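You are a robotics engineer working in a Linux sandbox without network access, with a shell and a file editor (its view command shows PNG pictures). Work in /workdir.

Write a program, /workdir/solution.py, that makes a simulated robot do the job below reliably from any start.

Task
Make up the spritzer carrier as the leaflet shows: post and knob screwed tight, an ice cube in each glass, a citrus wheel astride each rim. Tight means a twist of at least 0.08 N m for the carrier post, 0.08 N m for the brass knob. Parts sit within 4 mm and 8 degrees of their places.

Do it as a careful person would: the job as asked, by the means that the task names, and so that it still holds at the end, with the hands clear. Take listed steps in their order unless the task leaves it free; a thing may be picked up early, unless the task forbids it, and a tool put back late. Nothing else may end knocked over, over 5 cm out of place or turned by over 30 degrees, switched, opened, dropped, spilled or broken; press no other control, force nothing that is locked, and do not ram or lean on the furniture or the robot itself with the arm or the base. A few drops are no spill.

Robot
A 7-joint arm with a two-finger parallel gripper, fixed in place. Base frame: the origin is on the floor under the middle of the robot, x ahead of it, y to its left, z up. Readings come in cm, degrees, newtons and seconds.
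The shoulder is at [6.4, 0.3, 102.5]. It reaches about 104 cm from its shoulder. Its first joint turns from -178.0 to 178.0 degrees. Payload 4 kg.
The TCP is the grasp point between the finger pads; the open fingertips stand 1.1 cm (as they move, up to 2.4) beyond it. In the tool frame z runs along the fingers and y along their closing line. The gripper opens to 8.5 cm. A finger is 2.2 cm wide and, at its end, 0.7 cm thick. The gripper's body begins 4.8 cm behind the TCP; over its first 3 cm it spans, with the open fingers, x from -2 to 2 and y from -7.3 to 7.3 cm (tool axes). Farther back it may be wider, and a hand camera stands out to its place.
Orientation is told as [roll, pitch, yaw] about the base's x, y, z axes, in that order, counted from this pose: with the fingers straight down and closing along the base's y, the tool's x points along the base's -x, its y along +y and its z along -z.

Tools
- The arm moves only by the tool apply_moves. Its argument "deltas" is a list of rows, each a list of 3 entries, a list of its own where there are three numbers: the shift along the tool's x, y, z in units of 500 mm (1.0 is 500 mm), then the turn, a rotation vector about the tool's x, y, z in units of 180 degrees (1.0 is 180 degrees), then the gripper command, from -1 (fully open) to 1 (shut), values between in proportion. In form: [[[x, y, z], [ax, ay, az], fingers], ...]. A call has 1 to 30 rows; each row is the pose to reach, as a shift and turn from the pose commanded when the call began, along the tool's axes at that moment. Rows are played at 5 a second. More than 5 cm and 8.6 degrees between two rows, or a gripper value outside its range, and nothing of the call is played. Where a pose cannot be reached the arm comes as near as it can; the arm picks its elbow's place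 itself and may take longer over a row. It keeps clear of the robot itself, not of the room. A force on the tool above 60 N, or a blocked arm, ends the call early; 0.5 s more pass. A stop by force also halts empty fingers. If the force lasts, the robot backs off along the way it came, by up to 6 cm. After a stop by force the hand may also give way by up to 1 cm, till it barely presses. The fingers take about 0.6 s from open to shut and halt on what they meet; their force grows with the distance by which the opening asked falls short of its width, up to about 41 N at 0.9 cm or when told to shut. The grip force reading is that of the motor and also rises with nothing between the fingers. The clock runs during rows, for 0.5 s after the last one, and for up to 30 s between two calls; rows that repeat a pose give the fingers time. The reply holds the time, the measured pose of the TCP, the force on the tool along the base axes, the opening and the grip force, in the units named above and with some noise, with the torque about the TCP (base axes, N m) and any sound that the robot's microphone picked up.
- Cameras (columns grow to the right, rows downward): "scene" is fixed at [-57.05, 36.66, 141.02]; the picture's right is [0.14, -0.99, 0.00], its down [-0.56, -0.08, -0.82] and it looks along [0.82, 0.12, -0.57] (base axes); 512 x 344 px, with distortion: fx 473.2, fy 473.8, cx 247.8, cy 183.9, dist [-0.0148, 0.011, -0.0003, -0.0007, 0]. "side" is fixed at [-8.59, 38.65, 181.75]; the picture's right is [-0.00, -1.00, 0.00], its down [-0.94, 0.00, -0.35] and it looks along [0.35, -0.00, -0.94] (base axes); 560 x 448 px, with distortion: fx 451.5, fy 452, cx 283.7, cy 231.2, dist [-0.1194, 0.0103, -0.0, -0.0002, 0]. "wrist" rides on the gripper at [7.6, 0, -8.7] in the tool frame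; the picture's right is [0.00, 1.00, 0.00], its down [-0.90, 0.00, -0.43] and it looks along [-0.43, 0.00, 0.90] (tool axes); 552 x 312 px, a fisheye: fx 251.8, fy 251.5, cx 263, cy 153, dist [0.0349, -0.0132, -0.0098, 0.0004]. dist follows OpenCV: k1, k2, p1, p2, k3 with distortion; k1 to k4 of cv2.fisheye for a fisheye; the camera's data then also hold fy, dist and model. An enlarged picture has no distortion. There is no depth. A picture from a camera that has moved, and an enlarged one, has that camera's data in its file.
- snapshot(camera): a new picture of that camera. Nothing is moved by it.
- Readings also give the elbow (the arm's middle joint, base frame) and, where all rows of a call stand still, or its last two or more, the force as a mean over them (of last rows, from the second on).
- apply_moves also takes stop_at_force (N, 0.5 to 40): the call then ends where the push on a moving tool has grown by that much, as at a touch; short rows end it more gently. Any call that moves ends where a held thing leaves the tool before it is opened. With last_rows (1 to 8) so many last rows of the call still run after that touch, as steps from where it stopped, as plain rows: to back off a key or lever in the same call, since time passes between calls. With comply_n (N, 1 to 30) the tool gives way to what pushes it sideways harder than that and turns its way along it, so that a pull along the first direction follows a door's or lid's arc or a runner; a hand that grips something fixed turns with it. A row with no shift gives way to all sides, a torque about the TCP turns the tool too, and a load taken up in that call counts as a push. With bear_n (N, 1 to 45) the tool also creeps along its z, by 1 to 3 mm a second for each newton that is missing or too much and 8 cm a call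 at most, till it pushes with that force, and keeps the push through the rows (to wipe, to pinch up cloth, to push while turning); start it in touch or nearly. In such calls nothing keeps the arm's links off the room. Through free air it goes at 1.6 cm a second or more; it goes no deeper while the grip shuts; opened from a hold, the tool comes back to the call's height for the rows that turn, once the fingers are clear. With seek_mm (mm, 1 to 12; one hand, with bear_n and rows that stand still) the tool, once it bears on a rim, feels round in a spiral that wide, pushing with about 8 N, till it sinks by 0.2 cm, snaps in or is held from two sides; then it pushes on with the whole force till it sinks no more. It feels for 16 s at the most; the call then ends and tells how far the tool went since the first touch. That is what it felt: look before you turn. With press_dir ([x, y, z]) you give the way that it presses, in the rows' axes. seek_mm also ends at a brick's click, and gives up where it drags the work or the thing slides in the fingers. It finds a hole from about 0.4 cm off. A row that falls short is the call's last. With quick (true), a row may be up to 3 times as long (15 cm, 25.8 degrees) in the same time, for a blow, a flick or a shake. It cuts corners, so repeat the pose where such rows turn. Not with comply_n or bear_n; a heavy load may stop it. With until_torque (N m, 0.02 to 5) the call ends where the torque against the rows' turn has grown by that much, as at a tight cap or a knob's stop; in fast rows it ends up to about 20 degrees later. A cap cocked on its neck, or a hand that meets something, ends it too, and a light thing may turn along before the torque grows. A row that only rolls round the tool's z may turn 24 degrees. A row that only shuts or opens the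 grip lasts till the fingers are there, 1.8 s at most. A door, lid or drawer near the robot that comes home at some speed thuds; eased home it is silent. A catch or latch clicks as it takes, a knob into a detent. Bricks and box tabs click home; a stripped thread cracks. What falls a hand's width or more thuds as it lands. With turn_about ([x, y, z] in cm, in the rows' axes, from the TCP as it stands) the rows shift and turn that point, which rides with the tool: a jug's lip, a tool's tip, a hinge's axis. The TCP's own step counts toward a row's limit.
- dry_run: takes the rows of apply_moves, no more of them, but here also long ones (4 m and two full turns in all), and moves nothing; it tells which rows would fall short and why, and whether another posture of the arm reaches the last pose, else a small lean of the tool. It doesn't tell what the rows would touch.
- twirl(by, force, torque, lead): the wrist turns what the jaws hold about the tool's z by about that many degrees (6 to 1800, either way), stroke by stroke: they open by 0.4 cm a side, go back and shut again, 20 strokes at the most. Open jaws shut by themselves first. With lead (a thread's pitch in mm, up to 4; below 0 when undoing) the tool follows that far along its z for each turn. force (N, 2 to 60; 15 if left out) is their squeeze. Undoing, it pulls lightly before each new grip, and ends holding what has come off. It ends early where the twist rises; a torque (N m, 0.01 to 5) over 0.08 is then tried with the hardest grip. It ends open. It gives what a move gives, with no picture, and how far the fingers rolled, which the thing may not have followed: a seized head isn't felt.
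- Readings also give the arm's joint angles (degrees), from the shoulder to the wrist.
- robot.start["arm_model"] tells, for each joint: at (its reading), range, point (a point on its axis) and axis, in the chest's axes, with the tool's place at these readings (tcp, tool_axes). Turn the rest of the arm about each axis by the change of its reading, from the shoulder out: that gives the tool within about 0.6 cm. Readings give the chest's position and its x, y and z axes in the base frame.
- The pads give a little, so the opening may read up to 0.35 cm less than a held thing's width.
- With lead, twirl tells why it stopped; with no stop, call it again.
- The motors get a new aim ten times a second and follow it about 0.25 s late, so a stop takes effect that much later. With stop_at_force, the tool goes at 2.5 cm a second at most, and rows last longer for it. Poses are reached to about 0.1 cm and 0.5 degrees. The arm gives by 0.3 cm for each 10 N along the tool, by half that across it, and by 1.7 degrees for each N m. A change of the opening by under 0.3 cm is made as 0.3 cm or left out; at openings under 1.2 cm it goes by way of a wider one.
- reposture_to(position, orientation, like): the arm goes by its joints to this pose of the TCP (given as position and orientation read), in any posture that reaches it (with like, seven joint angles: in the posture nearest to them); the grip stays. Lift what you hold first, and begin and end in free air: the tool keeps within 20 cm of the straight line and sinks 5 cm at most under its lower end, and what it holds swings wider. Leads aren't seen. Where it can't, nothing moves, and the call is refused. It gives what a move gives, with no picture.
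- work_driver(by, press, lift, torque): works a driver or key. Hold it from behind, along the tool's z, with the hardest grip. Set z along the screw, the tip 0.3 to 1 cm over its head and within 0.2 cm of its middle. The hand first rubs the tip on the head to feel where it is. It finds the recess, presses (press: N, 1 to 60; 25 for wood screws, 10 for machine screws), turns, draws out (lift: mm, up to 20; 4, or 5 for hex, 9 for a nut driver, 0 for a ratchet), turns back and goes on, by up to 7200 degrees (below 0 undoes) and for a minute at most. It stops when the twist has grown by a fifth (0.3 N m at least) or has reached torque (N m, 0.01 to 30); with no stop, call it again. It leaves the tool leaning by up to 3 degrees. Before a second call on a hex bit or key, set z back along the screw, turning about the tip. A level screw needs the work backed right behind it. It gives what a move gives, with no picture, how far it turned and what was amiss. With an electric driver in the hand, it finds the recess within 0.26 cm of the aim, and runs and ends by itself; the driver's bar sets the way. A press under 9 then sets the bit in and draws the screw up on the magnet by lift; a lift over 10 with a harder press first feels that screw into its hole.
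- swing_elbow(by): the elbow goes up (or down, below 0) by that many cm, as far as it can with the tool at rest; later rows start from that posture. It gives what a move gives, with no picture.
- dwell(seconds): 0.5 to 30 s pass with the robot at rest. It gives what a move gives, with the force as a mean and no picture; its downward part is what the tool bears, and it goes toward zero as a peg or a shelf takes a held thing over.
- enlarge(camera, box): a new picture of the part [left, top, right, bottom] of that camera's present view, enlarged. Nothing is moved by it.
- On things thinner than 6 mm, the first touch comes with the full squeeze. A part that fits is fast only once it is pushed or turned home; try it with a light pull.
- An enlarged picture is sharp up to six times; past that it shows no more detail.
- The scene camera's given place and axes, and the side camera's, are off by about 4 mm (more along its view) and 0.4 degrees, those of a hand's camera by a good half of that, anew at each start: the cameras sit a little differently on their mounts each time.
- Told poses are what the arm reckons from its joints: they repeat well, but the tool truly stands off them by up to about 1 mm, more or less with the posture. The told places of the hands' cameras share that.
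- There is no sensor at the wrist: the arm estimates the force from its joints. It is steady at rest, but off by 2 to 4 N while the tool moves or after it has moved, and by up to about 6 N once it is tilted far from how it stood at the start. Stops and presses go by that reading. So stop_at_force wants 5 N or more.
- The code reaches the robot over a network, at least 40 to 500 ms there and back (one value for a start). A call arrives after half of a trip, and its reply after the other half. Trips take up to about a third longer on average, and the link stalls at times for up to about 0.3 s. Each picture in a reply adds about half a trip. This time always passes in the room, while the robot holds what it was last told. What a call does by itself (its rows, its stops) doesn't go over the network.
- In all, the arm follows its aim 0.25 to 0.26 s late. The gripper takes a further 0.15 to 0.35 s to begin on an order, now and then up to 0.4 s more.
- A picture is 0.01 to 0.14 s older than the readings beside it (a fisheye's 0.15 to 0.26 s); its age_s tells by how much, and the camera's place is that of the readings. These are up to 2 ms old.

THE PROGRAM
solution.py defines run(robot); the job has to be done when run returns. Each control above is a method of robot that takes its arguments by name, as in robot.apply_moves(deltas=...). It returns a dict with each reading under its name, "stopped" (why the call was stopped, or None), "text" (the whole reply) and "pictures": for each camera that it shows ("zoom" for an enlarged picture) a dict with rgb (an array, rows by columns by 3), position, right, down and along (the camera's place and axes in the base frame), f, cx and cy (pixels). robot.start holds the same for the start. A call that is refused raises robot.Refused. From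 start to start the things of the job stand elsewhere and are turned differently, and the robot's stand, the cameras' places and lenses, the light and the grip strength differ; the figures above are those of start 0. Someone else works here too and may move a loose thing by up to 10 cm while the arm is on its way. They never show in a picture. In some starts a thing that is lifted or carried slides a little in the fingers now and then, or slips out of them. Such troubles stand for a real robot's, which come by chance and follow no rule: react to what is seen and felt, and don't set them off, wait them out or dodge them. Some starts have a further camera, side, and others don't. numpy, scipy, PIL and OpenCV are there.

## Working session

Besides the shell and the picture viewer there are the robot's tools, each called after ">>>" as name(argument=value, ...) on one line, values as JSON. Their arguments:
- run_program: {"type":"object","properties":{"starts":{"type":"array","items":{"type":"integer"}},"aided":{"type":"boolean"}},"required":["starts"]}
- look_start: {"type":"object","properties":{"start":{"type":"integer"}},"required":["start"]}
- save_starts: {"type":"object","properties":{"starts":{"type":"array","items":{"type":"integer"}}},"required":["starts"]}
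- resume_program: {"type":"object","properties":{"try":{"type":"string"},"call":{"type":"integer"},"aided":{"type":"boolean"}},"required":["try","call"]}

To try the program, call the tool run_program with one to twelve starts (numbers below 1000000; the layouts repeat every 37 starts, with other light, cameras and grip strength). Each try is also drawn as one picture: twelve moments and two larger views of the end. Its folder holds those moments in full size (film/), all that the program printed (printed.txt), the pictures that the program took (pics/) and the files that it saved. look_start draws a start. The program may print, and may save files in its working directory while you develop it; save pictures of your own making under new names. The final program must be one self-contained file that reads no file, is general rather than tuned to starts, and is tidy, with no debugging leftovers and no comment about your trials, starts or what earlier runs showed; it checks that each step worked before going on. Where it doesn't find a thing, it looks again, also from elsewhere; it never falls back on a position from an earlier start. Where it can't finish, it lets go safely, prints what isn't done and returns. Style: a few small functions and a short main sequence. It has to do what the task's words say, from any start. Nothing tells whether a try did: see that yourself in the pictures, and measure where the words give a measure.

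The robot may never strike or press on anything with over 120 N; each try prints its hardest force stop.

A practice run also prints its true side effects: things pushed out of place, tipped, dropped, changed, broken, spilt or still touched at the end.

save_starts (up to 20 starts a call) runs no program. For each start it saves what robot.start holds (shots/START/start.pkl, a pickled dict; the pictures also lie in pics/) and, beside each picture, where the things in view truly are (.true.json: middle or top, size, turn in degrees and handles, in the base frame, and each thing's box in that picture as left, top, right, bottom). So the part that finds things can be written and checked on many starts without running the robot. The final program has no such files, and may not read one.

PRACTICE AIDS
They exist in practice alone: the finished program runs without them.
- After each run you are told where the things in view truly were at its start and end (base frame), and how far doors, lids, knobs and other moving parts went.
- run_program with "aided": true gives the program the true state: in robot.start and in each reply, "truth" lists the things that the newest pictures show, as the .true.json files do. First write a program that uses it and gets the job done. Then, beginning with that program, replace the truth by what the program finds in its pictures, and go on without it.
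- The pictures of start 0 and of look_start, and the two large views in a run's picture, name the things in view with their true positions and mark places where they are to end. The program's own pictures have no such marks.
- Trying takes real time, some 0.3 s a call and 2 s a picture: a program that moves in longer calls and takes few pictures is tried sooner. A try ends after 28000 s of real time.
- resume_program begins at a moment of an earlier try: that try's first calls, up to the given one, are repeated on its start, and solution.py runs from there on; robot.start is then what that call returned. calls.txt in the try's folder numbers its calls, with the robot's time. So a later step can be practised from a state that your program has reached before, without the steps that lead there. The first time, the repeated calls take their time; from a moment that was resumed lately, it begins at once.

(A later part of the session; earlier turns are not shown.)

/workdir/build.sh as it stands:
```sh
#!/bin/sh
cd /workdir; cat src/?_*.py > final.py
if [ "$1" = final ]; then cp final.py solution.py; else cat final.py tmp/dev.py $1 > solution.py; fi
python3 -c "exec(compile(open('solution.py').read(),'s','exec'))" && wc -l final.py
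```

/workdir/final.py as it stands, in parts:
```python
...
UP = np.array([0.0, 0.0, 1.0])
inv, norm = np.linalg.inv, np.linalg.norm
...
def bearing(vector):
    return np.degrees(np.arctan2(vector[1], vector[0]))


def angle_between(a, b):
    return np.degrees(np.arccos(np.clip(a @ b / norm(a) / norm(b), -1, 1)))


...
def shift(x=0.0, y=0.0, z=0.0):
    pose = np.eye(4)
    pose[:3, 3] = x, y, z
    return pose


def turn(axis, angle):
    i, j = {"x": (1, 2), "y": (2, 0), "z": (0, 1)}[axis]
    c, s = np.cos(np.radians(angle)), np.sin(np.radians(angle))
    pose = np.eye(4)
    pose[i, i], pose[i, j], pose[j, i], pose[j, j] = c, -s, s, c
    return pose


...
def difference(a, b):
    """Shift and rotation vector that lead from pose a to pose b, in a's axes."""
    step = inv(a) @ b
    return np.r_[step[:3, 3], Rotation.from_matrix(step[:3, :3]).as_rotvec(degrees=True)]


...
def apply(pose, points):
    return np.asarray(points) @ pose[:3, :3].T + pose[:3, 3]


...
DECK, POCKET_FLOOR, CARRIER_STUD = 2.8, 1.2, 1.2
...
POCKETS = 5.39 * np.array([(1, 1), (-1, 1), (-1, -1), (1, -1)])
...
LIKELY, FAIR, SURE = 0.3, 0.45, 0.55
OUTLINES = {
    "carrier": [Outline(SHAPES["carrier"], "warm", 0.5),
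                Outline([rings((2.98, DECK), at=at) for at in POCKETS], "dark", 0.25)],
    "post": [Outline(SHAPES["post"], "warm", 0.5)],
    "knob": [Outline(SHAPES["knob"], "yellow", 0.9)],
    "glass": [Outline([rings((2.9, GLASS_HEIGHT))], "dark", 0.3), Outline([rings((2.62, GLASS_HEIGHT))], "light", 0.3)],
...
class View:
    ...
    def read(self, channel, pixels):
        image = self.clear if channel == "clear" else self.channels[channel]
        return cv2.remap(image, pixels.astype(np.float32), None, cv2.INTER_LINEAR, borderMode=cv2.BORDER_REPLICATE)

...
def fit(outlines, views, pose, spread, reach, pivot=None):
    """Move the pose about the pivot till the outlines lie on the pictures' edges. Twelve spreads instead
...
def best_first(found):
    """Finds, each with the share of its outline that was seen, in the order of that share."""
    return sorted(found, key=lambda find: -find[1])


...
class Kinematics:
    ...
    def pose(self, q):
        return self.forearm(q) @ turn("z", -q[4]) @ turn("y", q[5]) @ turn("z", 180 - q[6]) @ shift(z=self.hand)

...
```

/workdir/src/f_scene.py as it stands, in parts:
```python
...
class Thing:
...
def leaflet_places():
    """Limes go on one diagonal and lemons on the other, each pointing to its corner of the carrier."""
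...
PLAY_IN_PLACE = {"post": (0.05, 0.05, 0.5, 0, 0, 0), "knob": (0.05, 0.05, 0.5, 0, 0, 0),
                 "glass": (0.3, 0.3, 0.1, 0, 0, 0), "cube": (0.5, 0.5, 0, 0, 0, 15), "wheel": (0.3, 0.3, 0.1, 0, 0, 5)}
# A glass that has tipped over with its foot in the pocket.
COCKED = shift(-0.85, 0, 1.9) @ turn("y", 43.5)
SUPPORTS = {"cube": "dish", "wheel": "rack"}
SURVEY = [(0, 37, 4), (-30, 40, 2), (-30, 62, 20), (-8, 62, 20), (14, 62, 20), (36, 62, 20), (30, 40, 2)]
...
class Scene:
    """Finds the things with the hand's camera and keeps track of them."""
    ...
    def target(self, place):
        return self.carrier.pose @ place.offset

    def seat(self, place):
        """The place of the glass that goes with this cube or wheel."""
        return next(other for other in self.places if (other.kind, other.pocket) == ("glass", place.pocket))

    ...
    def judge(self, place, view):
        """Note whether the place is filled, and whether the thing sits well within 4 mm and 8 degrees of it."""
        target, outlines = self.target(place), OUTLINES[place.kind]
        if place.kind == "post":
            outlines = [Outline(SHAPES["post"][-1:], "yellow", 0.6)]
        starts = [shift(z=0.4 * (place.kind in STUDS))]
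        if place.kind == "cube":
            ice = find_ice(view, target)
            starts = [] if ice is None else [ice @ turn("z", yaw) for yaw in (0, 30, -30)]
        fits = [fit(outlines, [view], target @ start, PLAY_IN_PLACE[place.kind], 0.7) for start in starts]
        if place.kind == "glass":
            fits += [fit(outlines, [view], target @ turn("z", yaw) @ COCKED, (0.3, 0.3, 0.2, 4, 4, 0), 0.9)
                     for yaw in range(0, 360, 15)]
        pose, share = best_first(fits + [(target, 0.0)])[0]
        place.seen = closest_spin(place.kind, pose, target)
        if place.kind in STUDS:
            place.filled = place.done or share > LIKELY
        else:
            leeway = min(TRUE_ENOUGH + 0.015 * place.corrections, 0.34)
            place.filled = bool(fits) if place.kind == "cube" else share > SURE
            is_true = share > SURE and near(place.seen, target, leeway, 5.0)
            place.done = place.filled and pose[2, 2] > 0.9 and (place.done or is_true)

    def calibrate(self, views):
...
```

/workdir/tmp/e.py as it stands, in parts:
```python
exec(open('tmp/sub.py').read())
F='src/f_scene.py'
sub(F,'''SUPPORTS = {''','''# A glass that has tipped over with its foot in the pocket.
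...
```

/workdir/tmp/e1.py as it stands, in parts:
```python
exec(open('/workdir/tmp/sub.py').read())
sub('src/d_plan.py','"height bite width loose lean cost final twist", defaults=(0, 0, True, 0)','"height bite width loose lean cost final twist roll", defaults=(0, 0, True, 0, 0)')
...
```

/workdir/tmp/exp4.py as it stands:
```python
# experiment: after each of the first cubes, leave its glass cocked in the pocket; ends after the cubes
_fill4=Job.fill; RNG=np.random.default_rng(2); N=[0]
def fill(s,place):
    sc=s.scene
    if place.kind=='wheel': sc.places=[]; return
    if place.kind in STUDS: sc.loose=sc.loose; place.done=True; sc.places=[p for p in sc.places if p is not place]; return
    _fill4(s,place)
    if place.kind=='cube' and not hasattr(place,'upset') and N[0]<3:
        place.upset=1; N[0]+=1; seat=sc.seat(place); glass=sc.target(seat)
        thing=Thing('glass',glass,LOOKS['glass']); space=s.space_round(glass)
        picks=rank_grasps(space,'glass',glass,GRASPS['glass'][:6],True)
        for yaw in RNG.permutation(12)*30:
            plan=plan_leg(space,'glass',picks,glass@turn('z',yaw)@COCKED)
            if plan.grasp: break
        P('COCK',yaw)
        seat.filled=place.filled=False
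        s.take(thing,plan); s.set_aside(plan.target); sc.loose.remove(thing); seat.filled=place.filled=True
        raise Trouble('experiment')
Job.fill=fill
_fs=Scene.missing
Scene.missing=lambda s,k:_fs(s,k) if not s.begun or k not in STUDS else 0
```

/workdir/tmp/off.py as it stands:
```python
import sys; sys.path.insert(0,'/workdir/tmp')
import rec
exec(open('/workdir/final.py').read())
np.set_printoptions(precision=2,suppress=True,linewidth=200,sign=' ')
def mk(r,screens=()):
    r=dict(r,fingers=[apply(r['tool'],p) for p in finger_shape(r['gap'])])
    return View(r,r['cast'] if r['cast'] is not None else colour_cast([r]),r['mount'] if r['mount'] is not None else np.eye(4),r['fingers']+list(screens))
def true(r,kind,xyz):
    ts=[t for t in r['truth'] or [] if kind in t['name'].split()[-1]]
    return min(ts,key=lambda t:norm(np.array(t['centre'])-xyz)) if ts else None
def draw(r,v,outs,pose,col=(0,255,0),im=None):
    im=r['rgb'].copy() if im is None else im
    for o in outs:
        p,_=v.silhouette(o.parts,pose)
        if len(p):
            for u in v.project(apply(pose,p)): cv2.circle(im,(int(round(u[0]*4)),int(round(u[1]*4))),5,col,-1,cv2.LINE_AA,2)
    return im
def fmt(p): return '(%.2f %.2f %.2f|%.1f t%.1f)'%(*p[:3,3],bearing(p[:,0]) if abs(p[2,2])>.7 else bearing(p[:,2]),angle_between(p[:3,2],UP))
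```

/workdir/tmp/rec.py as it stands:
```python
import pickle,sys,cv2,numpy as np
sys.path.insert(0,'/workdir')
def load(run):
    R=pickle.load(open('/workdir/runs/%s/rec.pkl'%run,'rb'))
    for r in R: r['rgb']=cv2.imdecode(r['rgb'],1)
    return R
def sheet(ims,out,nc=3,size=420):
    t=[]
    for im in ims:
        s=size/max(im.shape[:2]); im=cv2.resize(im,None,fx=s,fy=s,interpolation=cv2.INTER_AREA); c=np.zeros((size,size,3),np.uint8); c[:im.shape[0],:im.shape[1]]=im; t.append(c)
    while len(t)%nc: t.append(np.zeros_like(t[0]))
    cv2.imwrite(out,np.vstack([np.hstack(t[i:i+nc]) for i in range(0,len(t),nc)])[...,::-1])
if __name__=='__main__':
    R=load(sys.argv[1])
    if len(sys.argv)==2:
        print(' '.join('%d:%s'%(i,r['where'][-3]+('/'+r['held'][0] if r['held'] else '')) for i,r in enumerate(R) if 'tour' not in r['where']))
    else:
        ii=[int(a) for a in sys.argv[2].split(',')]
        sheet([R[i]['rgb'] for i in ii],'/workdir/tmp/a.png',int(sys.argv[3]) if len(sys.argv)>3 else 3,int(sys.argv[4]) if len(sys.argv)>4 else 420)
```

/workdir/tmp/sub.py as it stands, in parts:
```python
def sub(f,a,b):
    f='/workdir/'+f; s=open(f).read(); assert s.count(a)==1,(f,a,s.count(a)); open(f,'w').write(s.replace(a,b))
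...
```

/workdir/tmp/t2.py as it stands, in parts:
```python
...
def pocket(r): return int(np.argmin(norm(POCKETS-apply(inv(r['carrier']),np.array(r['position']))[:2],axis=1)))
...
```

View /workdir/tmp/a.png

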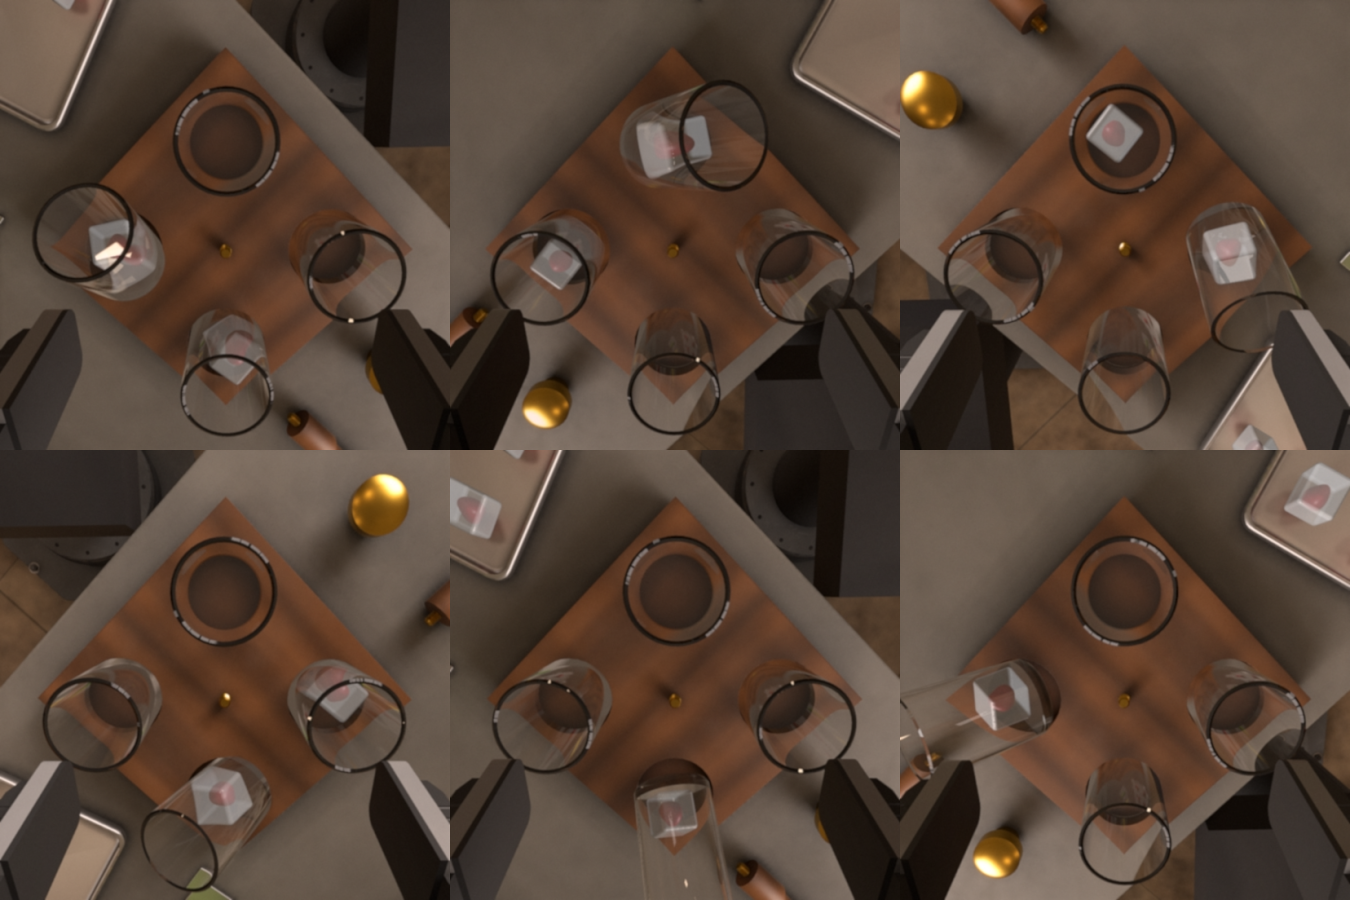

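```bash
cd /workdir; cat > tmp/ck.py <<'EOF'
exec(open('/workdir/tmp/off.py').read())
import time
R=rec.load('084_start203')
for ids,pi in (((61,62,63,64),62),((40,41,42,43),None)):
    r=R[ids[1]]; V=[mk(R[i]) for i in ids]; C=R[ids[-1]]['carrier']
    for k in range(4):
        tg=C@shift(*POCKETS[k],POCKET_FLOOR)
        own=min(range(4),key=lambda j:norm(V[j].told[:2,3]-tg[:2,3]))
        p,q=fit(OUTLINES['glass'],[V[own]],tg,PLAY_IN_PLACE['glass'],.7)
        if q>SURE: continue
        F=[]
        for t,x in product((15,25,35,45),(-2.5,-1.5,-.5)):
            for yaw in range(0,360,20):
                F.append(fit(OUTLINES['glass'],[V[own]],tg@turn('z',yaw)@shift(x,0,2.9*np.sin(np.radians(t)))@turn('y',t),(.5,.5,.2,5,5,0),.9))
        F=best_first(F)[:8]
        G=best_first([fit(OUTLINES['glass'],V,p,(1,1,1,10,10,0),.9) for p,q in F])
        for p,q in F[:3]+G[:3]:
            l=inv(tg)@p; y=bearing(l[:,2]); l=turn('z',-y)@l
            print(k,'q%.2f'%q,'yaw %.0f'%y,'foot',l[:3,3],'tilt %.1f'%angle_between(l[:3,2],UP),'mid',apply(p,[0,0,4.25]))
EOF
time python3 tmp/ck.py
```

```text
3 q0.97 yaw -128 foot [-1.14 -0.08  1.16] tilt 28.2 mid [ 36.57  27.6   80.1 ]
3 q0.97 yaw -127 foot [-1.15 -0.15  1.17] tilt 28.2 mid [ 36.52  27.6   80.12]
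3 q0.97 yaw -128 foot [-1.18 -0.11  1.27] tilt 28.4 mid [ 36.54  27.62  80.21]
3 q0.97 yaw -127 foot [-1.23 -0.15  1.38] tilt 28.6 mid [ 36.52  27.66  80.31]
3 q0.97 yaw -127 foot [-1.23 -0.15  1.38] tilt 28.6 mid [ 36.52  27.66  80.31]
3 q0.97 yaw -127 foot [-1.23 -0.15  1.38] tilt 28.6 mid [ 36.52  27.66  80.31]
0 q0.73 yaw 57 foot [-0.85 -0.08  1.95] tilt 45.9 mid [ 28.76  38.45  80.11]
0 q0.72 yaw 57 foot [-0.78 -0.07  1.69] tilt 45.6 mid [ 28.74  38.5   79.87]
0 q0.40 yaw 60 foot [-0.44 -0.2   1.66] tilt 38.5 mid [ 28.79  38.46  80.18]
0 q0.65 yaw 57 foot [-0.87 -0.06  1.98] tilt 46.1 mid [ 28.74  38.43  80.12]
0 q0.65 yaw 57 foot [-0.87 -0.06  1.98] tilt 46.1 mid [ 28.74  38.44  80.12]
0 q0.65 yaw 57 foot [-0.87 -0.06  1.97] tilt 46.1 mid [ 28.74  38.44  80.12]
real	0m10.321s
user	0m9.488s
sys	0m0.347s
```

```bash
cd /workdir; cat tmp/sub.py; python3 - <<'EOF'
exec(open('/workdir/tmp/sub.py').read())
f='src/f_scene.py'
sub(f,'''# A glass that has tipped over with its foot in the pocket.
COCKED = shift(-0.85, 0, 1.9) @ turn("y", 43.5)
''','''# The ways in which a glass may lean with its foot caught in the pocket.
COCKED = [turn("z", yaw) @ shift(-1.0, 0, 2.85 * np.sin(np.radians(tilt))) @ turn("y", tilt)
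          for tilt in (14, 21, 29, 36, 44) for yaw in range(0, 360, 15)]
''')
sub(f,'''        if place.kind == "glass":
            fits += [fit(outlines, [view], target @ turn("z", yaw) @ COCKED, (0.3, 0.3, 0.2, 4, 4, 0), 0.9)
                     for yaw in range(0, 360, 15)]
''','''        if place.kind == "glass" and fits[0][1] < SURE:
            fits += [fit(outlines, [view], target @ start, (0.3, 0.3, 0.2, 4, 4, 0), 0.9) for start in COCKED]
''')
sub(f,'''            place.done = place.filled and pose[2, 2] > 0.9 and (place.done or is_true)
''','''            is_borne = pose[2, 2] > 0.99 if place.kind == "glass" else self.seat(place).done
            place.done = place.filled and is_borne and (place.done or is_true)
''')
EOF
./build.sh tmp/exp4.py
cat > tmp/ck2.py <<'EOF'
exec(open('/workdir/tmp/off.py').read())
import time
R=rec.load('084_start203')
for ids in ((61,62,63,64),(40,41,42,43),(9,10,11,12)):
    V=[mk(R[i]) for i in ids]; C=R[ids[-1]]['carrier']
    if C is None: continue
    s=Scene.__new__(Scene); s.carrier=Thing('carrier',C); s.places=leaflet_places()
    for p in s.places:
        if p.kind=='glass':
            tg=s.target(p); own=min(range(4),key=lambda j:norm(V[j].told[:2,3]-tg[:2,3]))
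            t=time.time(); s.judge(p,V[own]); print(p.pocket,p.filled,p.done,difference(tg,p.seen),'%.1fs'%(time.time()-t))
EOF
python3 tmp/ck2.py
```

```text
def sub(f,a,b):
    f='/workdir/'+f; s=open(f).read(); assert s.count(a)==1,(f,a,s.count(a)); open(f,'w').write(s.replace(a,b))
def between(f,a,b,new):
    f='/workdir/'+f; s=open(f).read(); i=s.index(a); j=s.index(b,i) if b else len(s); open(f,'w').write(s[:i]+new+s[j:])
1562 final.py
0 True True [-0.02  0.1  -0.03  0.    0.   -0.  ] 0.0s
1 True True [-0.03 -0.07 -0.04  0.    0.   -0.  ] 0.0s
2 True True [-0.04  0.06 -0.05  0.    0.   -0.  ] 0.0s
3 True False [  0.66   0.8    1.03  21.64 -16.94  -3.26] 1.4s
0 True False [ -0.47  -0.69   1.84 -40.15  22.4   -8.31] 1.4s
1 True True [-0.05 -0.08 -0.03  0.    0.    0.  ] 0.0s
2 True True [-0.08  0.03 -0.05  0.    0.    0.  ] 0.0s
3 True True [-0.03 -0.08 -0.06  0.    0.    0.  ] 0.0s
0 False False [-0.91 -0.25  0.78 -3.85 11.05 -0.37] 1.4s
1 False False [  0.89  -0.51   0.68  -6.8  -10.55   0.63] 1.4s
2 False False [-0.14  0.78  2.06 45.72  9.31  3.94] 1.3s
3 False False [ -0.21  -0.9    1.07 -21.47   5.32  -1.01] 1.3s
```

```bash
cd /workdir; cat > tmp/ck3.py <<'EOF'
exec(open('/workdir/tmp/off.py').read())
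out=[]
for run in ['083_start%d'%i for i in range(194,202)]:
    R=rec.load(run); n=0
    for r in R:
        if 'picture_over' in r['where'] and r['carrier'] is not None and r['mount'] is not None and n<5:
            v=mk(r); C=r['carrier']
            # judge every empty pocket that is near the view's middle
            k=min(range(4),key=lambda k:norm(v.told[:2,3]-(C@shift(*POCKETS[k],0))[:2,3]))
            if r['filled'][2+3*k]: continue
            tg=C@shift(*POCKETS[k],POCKET_FLOOR); n+=1
            out.append(max(fit(OUTLINES['glass'],[v],tg@s,(0.3,0.3,0.2,4,4,0),.9)[1] for s in COCKED))
print(np.sort(out))
EOF
python3 tmp/ck3.py
```

```text
[ 0.2   0.2   0.2   0.21  0.21  0.21  0.22  0.22  0.22  0.22  0.23  0.23  0.23  0.23  0.24  0.24  0.24  0.25  0.25  0.25  0.25  0.25  0.25  0.26  0.26  0.26  0.26  0.27  0.27  0.27  0.28  0.28  0.29
  0.29  0.29  0.3   0.96]
```

>>> run_program(starts=[203,190])

```text
start 203: the program ran to its end; ended at 281 s after 139 calls; force stops 0; side effects: none; picture: runs/085_start203/film.png
truly, at the start (base frame, cm): spritzer carrier middle [28.9, 28.6, 76.0], turned -136.0 degrees; spritzer glass middle [27.7, 53.1, 78.2], turned 164.0 degrees; berry ice cube middle [39.8, 10.0, 75.9], turned -35.0 degrees; lime wheel middle [50.6, 26.7, 76.9], turned 51.0 degrees; spritzer glass middle [6.8, 44.6, 78.2], turned -165.0 degrees; berry ice cube middle [45.0, 7.0, 75.9], turned -31.0 degrees; lemon wheel middle [54.6, 23.4, 76.9], turned 51.0 degrees; spritzer glass middle [43.1, 40.3, 78.2], turned -139.0 degrees; berry ice cube middle [42.7, 15.2, 75.9], turned -27.0 degrees; lime wheel middle [58.6, 20.1, 76.9], turned 51.0 degrees; spritzer glass middle [8.5, 64.2, 78.2], turned -6.0 degrees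; berry ice cube middle [48.0, 12.3, 75.9], turned -23.0 degrees; lemon wheel middle [62.7, 16.8, 76.9], turned 51.0 degrees; carrier post middle [19.1, 48.7, 75.4], turned -46.0 degrees; brass knob middle [15.8, 39.3, 75.6], turned -83.0 degrees; leaflet middle [47.1, 60.6, 87.3], turned -45.0 degrees
truly, at the end (base frame, cm): spritzer carrier middle [28.9, 28.6, 76.0], turned -136.0 degrees; spritzer glass middle [21.4, 28.9, 79.4], turned -152.0 degrees; berry ice cube middle [39.8, 10.0, 75.9], turned -35.0 degrees; lime wheel middle [50.6, 26.7, 76.9], turned 51.0 degrees; spritzer glass middle [29.0, 36.2, 79.4], turned -122.0 degrees; berry ice cube middle [29.1, 36.2, 77.5], turned -42.0 degrees; lemon wheel middle [54.6, 23.4, 76.9], turned 51.0 degrees; spritzer glass middle [36.5, 28.5, 79.4], turned -50.0 degrees; berry ice cube middle [42.7, 15.2, 75.9], turned -27.0 degrees; lime wheel middle [58.6, 20.1, 76.9], turned 51.0 degrees; spritzer glass middle [28.8, 21.1, 79.4], turned 82.0 degrees; berry ice cube middle [48.0, 12.3, 75.9], turned -23.0 degrees; lemon wheel middle [62.7, 16.8, 76.9], turned 51.0 degrees; carrier post middle [19.1, 48.7, 75.4], turned -46.0 degrees; brass knob middle [15.8, 39.3, 75.6], turned -83.0 degrees; ice dish middle [43.9, 11.1, 74.6], turned -29.0 degrees
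5 done 157 s ValueError: matmul: Input operand 1 has a mismatch in its core dimension 0, with gufunc signature (n?,k),(k,m?)->(n?,m?) (size 3 is different from 4) ['centre_ice'] c 0.08/4

start 190: the program ran to its end; ended at 287 s after 131 calls; force stops 0; side effects: none; picture: runs/085_start190/film.png
truly, at the start (base frame, cm): spritzer carrier middle [41.4, 31.5, 76.0], turned -151.0 degrees; spritzer glass middle [18.5, 43.7, 78.2], turned 124.0 degrees; berry ice cube middle [53.2, 17.3, 75.9], turned -69.0 degrees; lime wheel middle [66.9, 31.2, 76.9], turned 62.0 degrees; spritzer glass middle [32.9, 51.5, 78.2], turned 127.0 degrees; berry ice cube middle [56.0, 12.0, 75.9], turned -65.0 degrees; lemon wheel middle [71.4, 28.7, 76.9], turned 62.0 degrees; spritzer glass middle [35.0, 63.6, 78.2], turned -159.0 degrees; berry ice cube middle [58.5, 20.0, 75.9], turned -61.0 degrees; lime wheel middle [76.0, 26.2, 76.9], turned 62.0 degrees; spritzer glass middle [20.1, 69.6, 78.2], turned 18.0 degrees; berry ice cube middle [61.3, 14.7, 75.9], turned -57.0 degrees; lemon wheel middle [80.6, 23.7, 76.9], turned 62.0 degrees; carrier post middle [11.7, 54.8, 75.4], turned 128.0 degrees; brass knob middle [48.7, 53.7, 75.6], turned 146.0 degrees; ice dish middle [57.2, 16.0, 74.6], turned -63.0 degrees
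truly, at the end (base frame, cm): spritzer carrier middle [41.4, 31.5, 76.0], turned -151.0 degrees; spritzer glass middle [43.5, 38.9, 79.4], turned 153.0 degrees; berry ice cube middle [53.2, 17.3, 75.9], turned -69.0 degrees; lime wheel middle [66.9, 31.2, 76.9], turned 62.0 degrees; spritzer glass middle [48.7, 29.5, 79.4], turned -159.0 degrees; berry ice cube middle [43.6, 38.9, 77.5], turned -60.0 degrees; lemon wheel middle [71.4, 28.7, 76.9], turned 62.0 degrees; spritzer glass middle [34.1, 33.6, 79.4], turned -130.0 degrees; berry ice cube middle [58.5, 20.0, 75.9], turned -61.0 degrees; lime wheel middle [76.0, 26.2, 76.9], turned 62.0 degrees; spritzer glass middle [39.2, 24.0, 79.4], turned -28.0 degrees; berry ice cube middle [61.3, 14.7, 75.9], turned -57.0 degrees; lemon wheel middle [80.6, 23.7, 76.9], turned 62.0 degrees; carrier post middle [11.7, 54.8, 75.4], turned 128.0 degrees; brass knob middle [48.7, 53.7, 75.6], turned 146.0 degrees; ice dish middle [57.2, 16.0, 74.6], turned -63.0 degrees
5 done 141 s ValueError: matmul: Input operand 1 has a mismatch in its core dimension 0, with gufunc signature (n?,k),(k,m?)->(n?,m?) (size 3 is different from 4) ['centre_ice'] c 0.10/0
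```

```bash
cd /workdir; sed -i "s/glass@turn('z',yaw)@COCKED/glass@turn('z',yaw)@shift(-0.85,0,1.9)@turn('y',43.5)/" tmp/exp4.py; ./build.sh tmp/exp4.py
```

```text
1562 final.py
```

>>> run_program(starts=[203,190])

```text
start 203: the program ran to its end; ended at 1020 s after 502 calls; force stops 0; side effects: none; picture: runs/086_start203/film.png
truly, at the start (base frame, cm): spritzer carrier middle [28.9, 28.6, 76.0], turned -136.0 degrees; spritzer glass middle [27.7, 53.1, 78.2], turned 164.0 degrees; berry ice cube middle [39.8, 10.0, 75.9], turned -35.0 degrees; lime wheel middle [50.6, 26.7, 76.9], turned 51.0 degrees; spritzer glass middle [6.8, 44.6, 78.2], turned -165.0 degrees; berry ice cube middle [45.0, 7.0, 75.9], turned -31.0 degrees; lemon wheel middle [54.6, 23.4, 76.9], turned 51.0 degrees; spritzer glass middle [43.1, 40.3, 78.2], turned -139.0 degrees; berry ice cube middle [42.7, 15.2, 75.9], turned -27.0 degrees; lime wheel middle [58.6, 20.1, 76.9], turned 51.0 degrees; spritzer glass middle [8.5, 64.2, 78.2], turned -6.0 degrees; berry ice cube middle [48.0, 12.3, 75.9], turned -23.0 degrees; lemon wheel middle [62.7, 16.8, 76.9], turned 51.0 degrees; carrier post middle [19.1, 48.7, 75.4], turned -46.0 degrees; brass knob middle [15.8, 39.3, 75.6], turned -83.0 degrees; leaflet middle [47.1, 60.6, 87.3], turned -45.0 degrees
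truly, at the end (base frame, cm): spritzer carrier middle [28.9, 28.6, 76.0], turned -136.0 degrees; spritzer glass middle [21.3, 28.7, 79.4], turned 39.0 degrees; berry ice cube middle [28.9, 21.1, 77.5], turned -45.0 degrees; lime wheel middle [50.6, 26.7, 76.9], turned 51.0 degrees; spritzer glass middle [29.1, 36.3, 79.4], turned -118.0 degrees; berry ice cube middle [29.1, 36.3, 77.5], turned -45.0 degrees; lemon wheel middle [54.6, 23.4, 76.9], turned 51.0 degrees; spritzer glass middle [36.5, 28.5, 79.4], turned -42.0 degrees; berry ice cube middle [21.4, 28.7, 77.5], turned 45.0 degrees; lime wheel middle [58.6, 20.1, 76.9], turned 51.0 degrees; spritzer glass middle [28.8, 21.0, 79.4], turned -97.0 degrees; berry ice cube middle [36.6, 28.4, 77.5], turned 43.0 degrees; lemon wheel middle [62.7, 16.8, 76.9], turned 51.0 degrees; carrier post middle [19.1, 48.7, 75.4], turned -46.0 degrees; brass knob middle [15.8, 39.3, 75.6], turned -83.0 degrees; ice dish middle [43.9, 11.1, 74.6], turned -29.0 degrees
0 done 579 s  ['reseat', 'centre_ice', 'turn_ice', 'centre_ice', 'turn_ice', 'reseat', 'centre_ice', 'turn_ice', 'reseat', 'seek', 'centre_ice', 'turn_ice'] c 0.08/1 c 0.07/1 c 0.10/1 c 0.04/-1

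start 190: the program ran to its end; ended at 1134 s after 509 calls; force stops 0; side effects: none; picture: runs/086_start190/film.png
truly, at the start (base frame, cm): spritzer carrier middle [41.4, 31.5, 76.0], turned -151.0 degrees; spritzer glass middle [18.5, 43.7, 78.2], turned 124.0 degrees; berry ice cube middle [53.2, 17.3, 75.9], turned -69.0 degrees; lime wheel middle [66.9, 31.2, 76.9], turned 62.0 degrees; spritzer glass middle [32.9, 51.5, 78.2], turned 127.0 degrees; berry ice cube middle [56.0, 12.0, 75.9], turned -65.0 degrees; lemon wheel middle [71.4, 28.7, 76.9], turned 62.0 degrees; spritzer glass middle [35.0, 63.6, 78.2], turned -159.0 degrees; berry ice cube middle [58.5, 20.0, 75.9], turned -61.0 degrees; lime wheel middle [76.0, 26.2, 76.9], turned 62.0 degrees; spritzer glass middle [20.1, 69.6, 78.2], turned 18.0 degrees; berry ice cube middle [61.3, 14.7, 75.9], turned -57.0 degrees; lemon wheel middle [80.6, 23.7, 76.9], turned 62.0 degrees; carrier post middle [11.7, 54.8, 75.4], turned 128.0 degrees; brass knob middle [48.7, 53.7, 75.6], turned 146.0 degrees; ice dish middle [57.2, 16.0, 74.6], turned -63.0 degrees
truly, at the end (base frame, cm): spritzer carrier middle [41.4, 31.5, 76.0], turned -151.0 degrees; spritzer glass middle [43.6, 38.8, 79.4], turned 152.0 degrees; berry ice cube middle [48.7, 29.6, 77.5], turned 119.0 degrees; lime wheel middle [66.9, 31.2, 76.9], turned 62.0 degrees; spritzer glass middle [48.7, 29.5, 79.4], turned 20.0 degrees; berry ice cube middle [43.6, 38.8, 77.5], turned -62.0 degrees; lemon wheel middle [71.4, 28.7, 76.9], turned 62.0 degrees; spritzer glass middle [34.1, 33.6, 79.4], turned -156.0 degrees; berry ice cube middle [34.1, 33.6, 77.5], turned -149.0 degrees; lime wheel middle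 [76.0, 26.2, 76.9], turned 62.0 degrees; spritzer glass middle [39.3, 24.2, 79.4], turned 16.0 degrees; berry ice cube middle [39.3, 24.2, 77.5], turned -59.0 degrees; lemon wheel middle [80.6, 23.7, 76.9], turned 62.0 degrees; carrier post middle [11.7, 54.8, 75.4], turned 128.0 degrees; brass knob middle [48.7, 53.7, 75.6], turned 146.0 degrees; ice dish middle [57.2, 16.0, 74.6], turned -63.0 degrees
0 done 642 s  ['reseat', 'centre_ice', 'turn_ice', 'reseat', 'centre_ice', 'turn_ice', 'centre_ice', 'reseat', 'centre_ice', 'centre_ice'] c 0.11/-1 c 0.09/2 c 0.09/2 c 0.19/0
```

```bash
cd /workdir; ./build.sh
```

```text
1562 final.py
```

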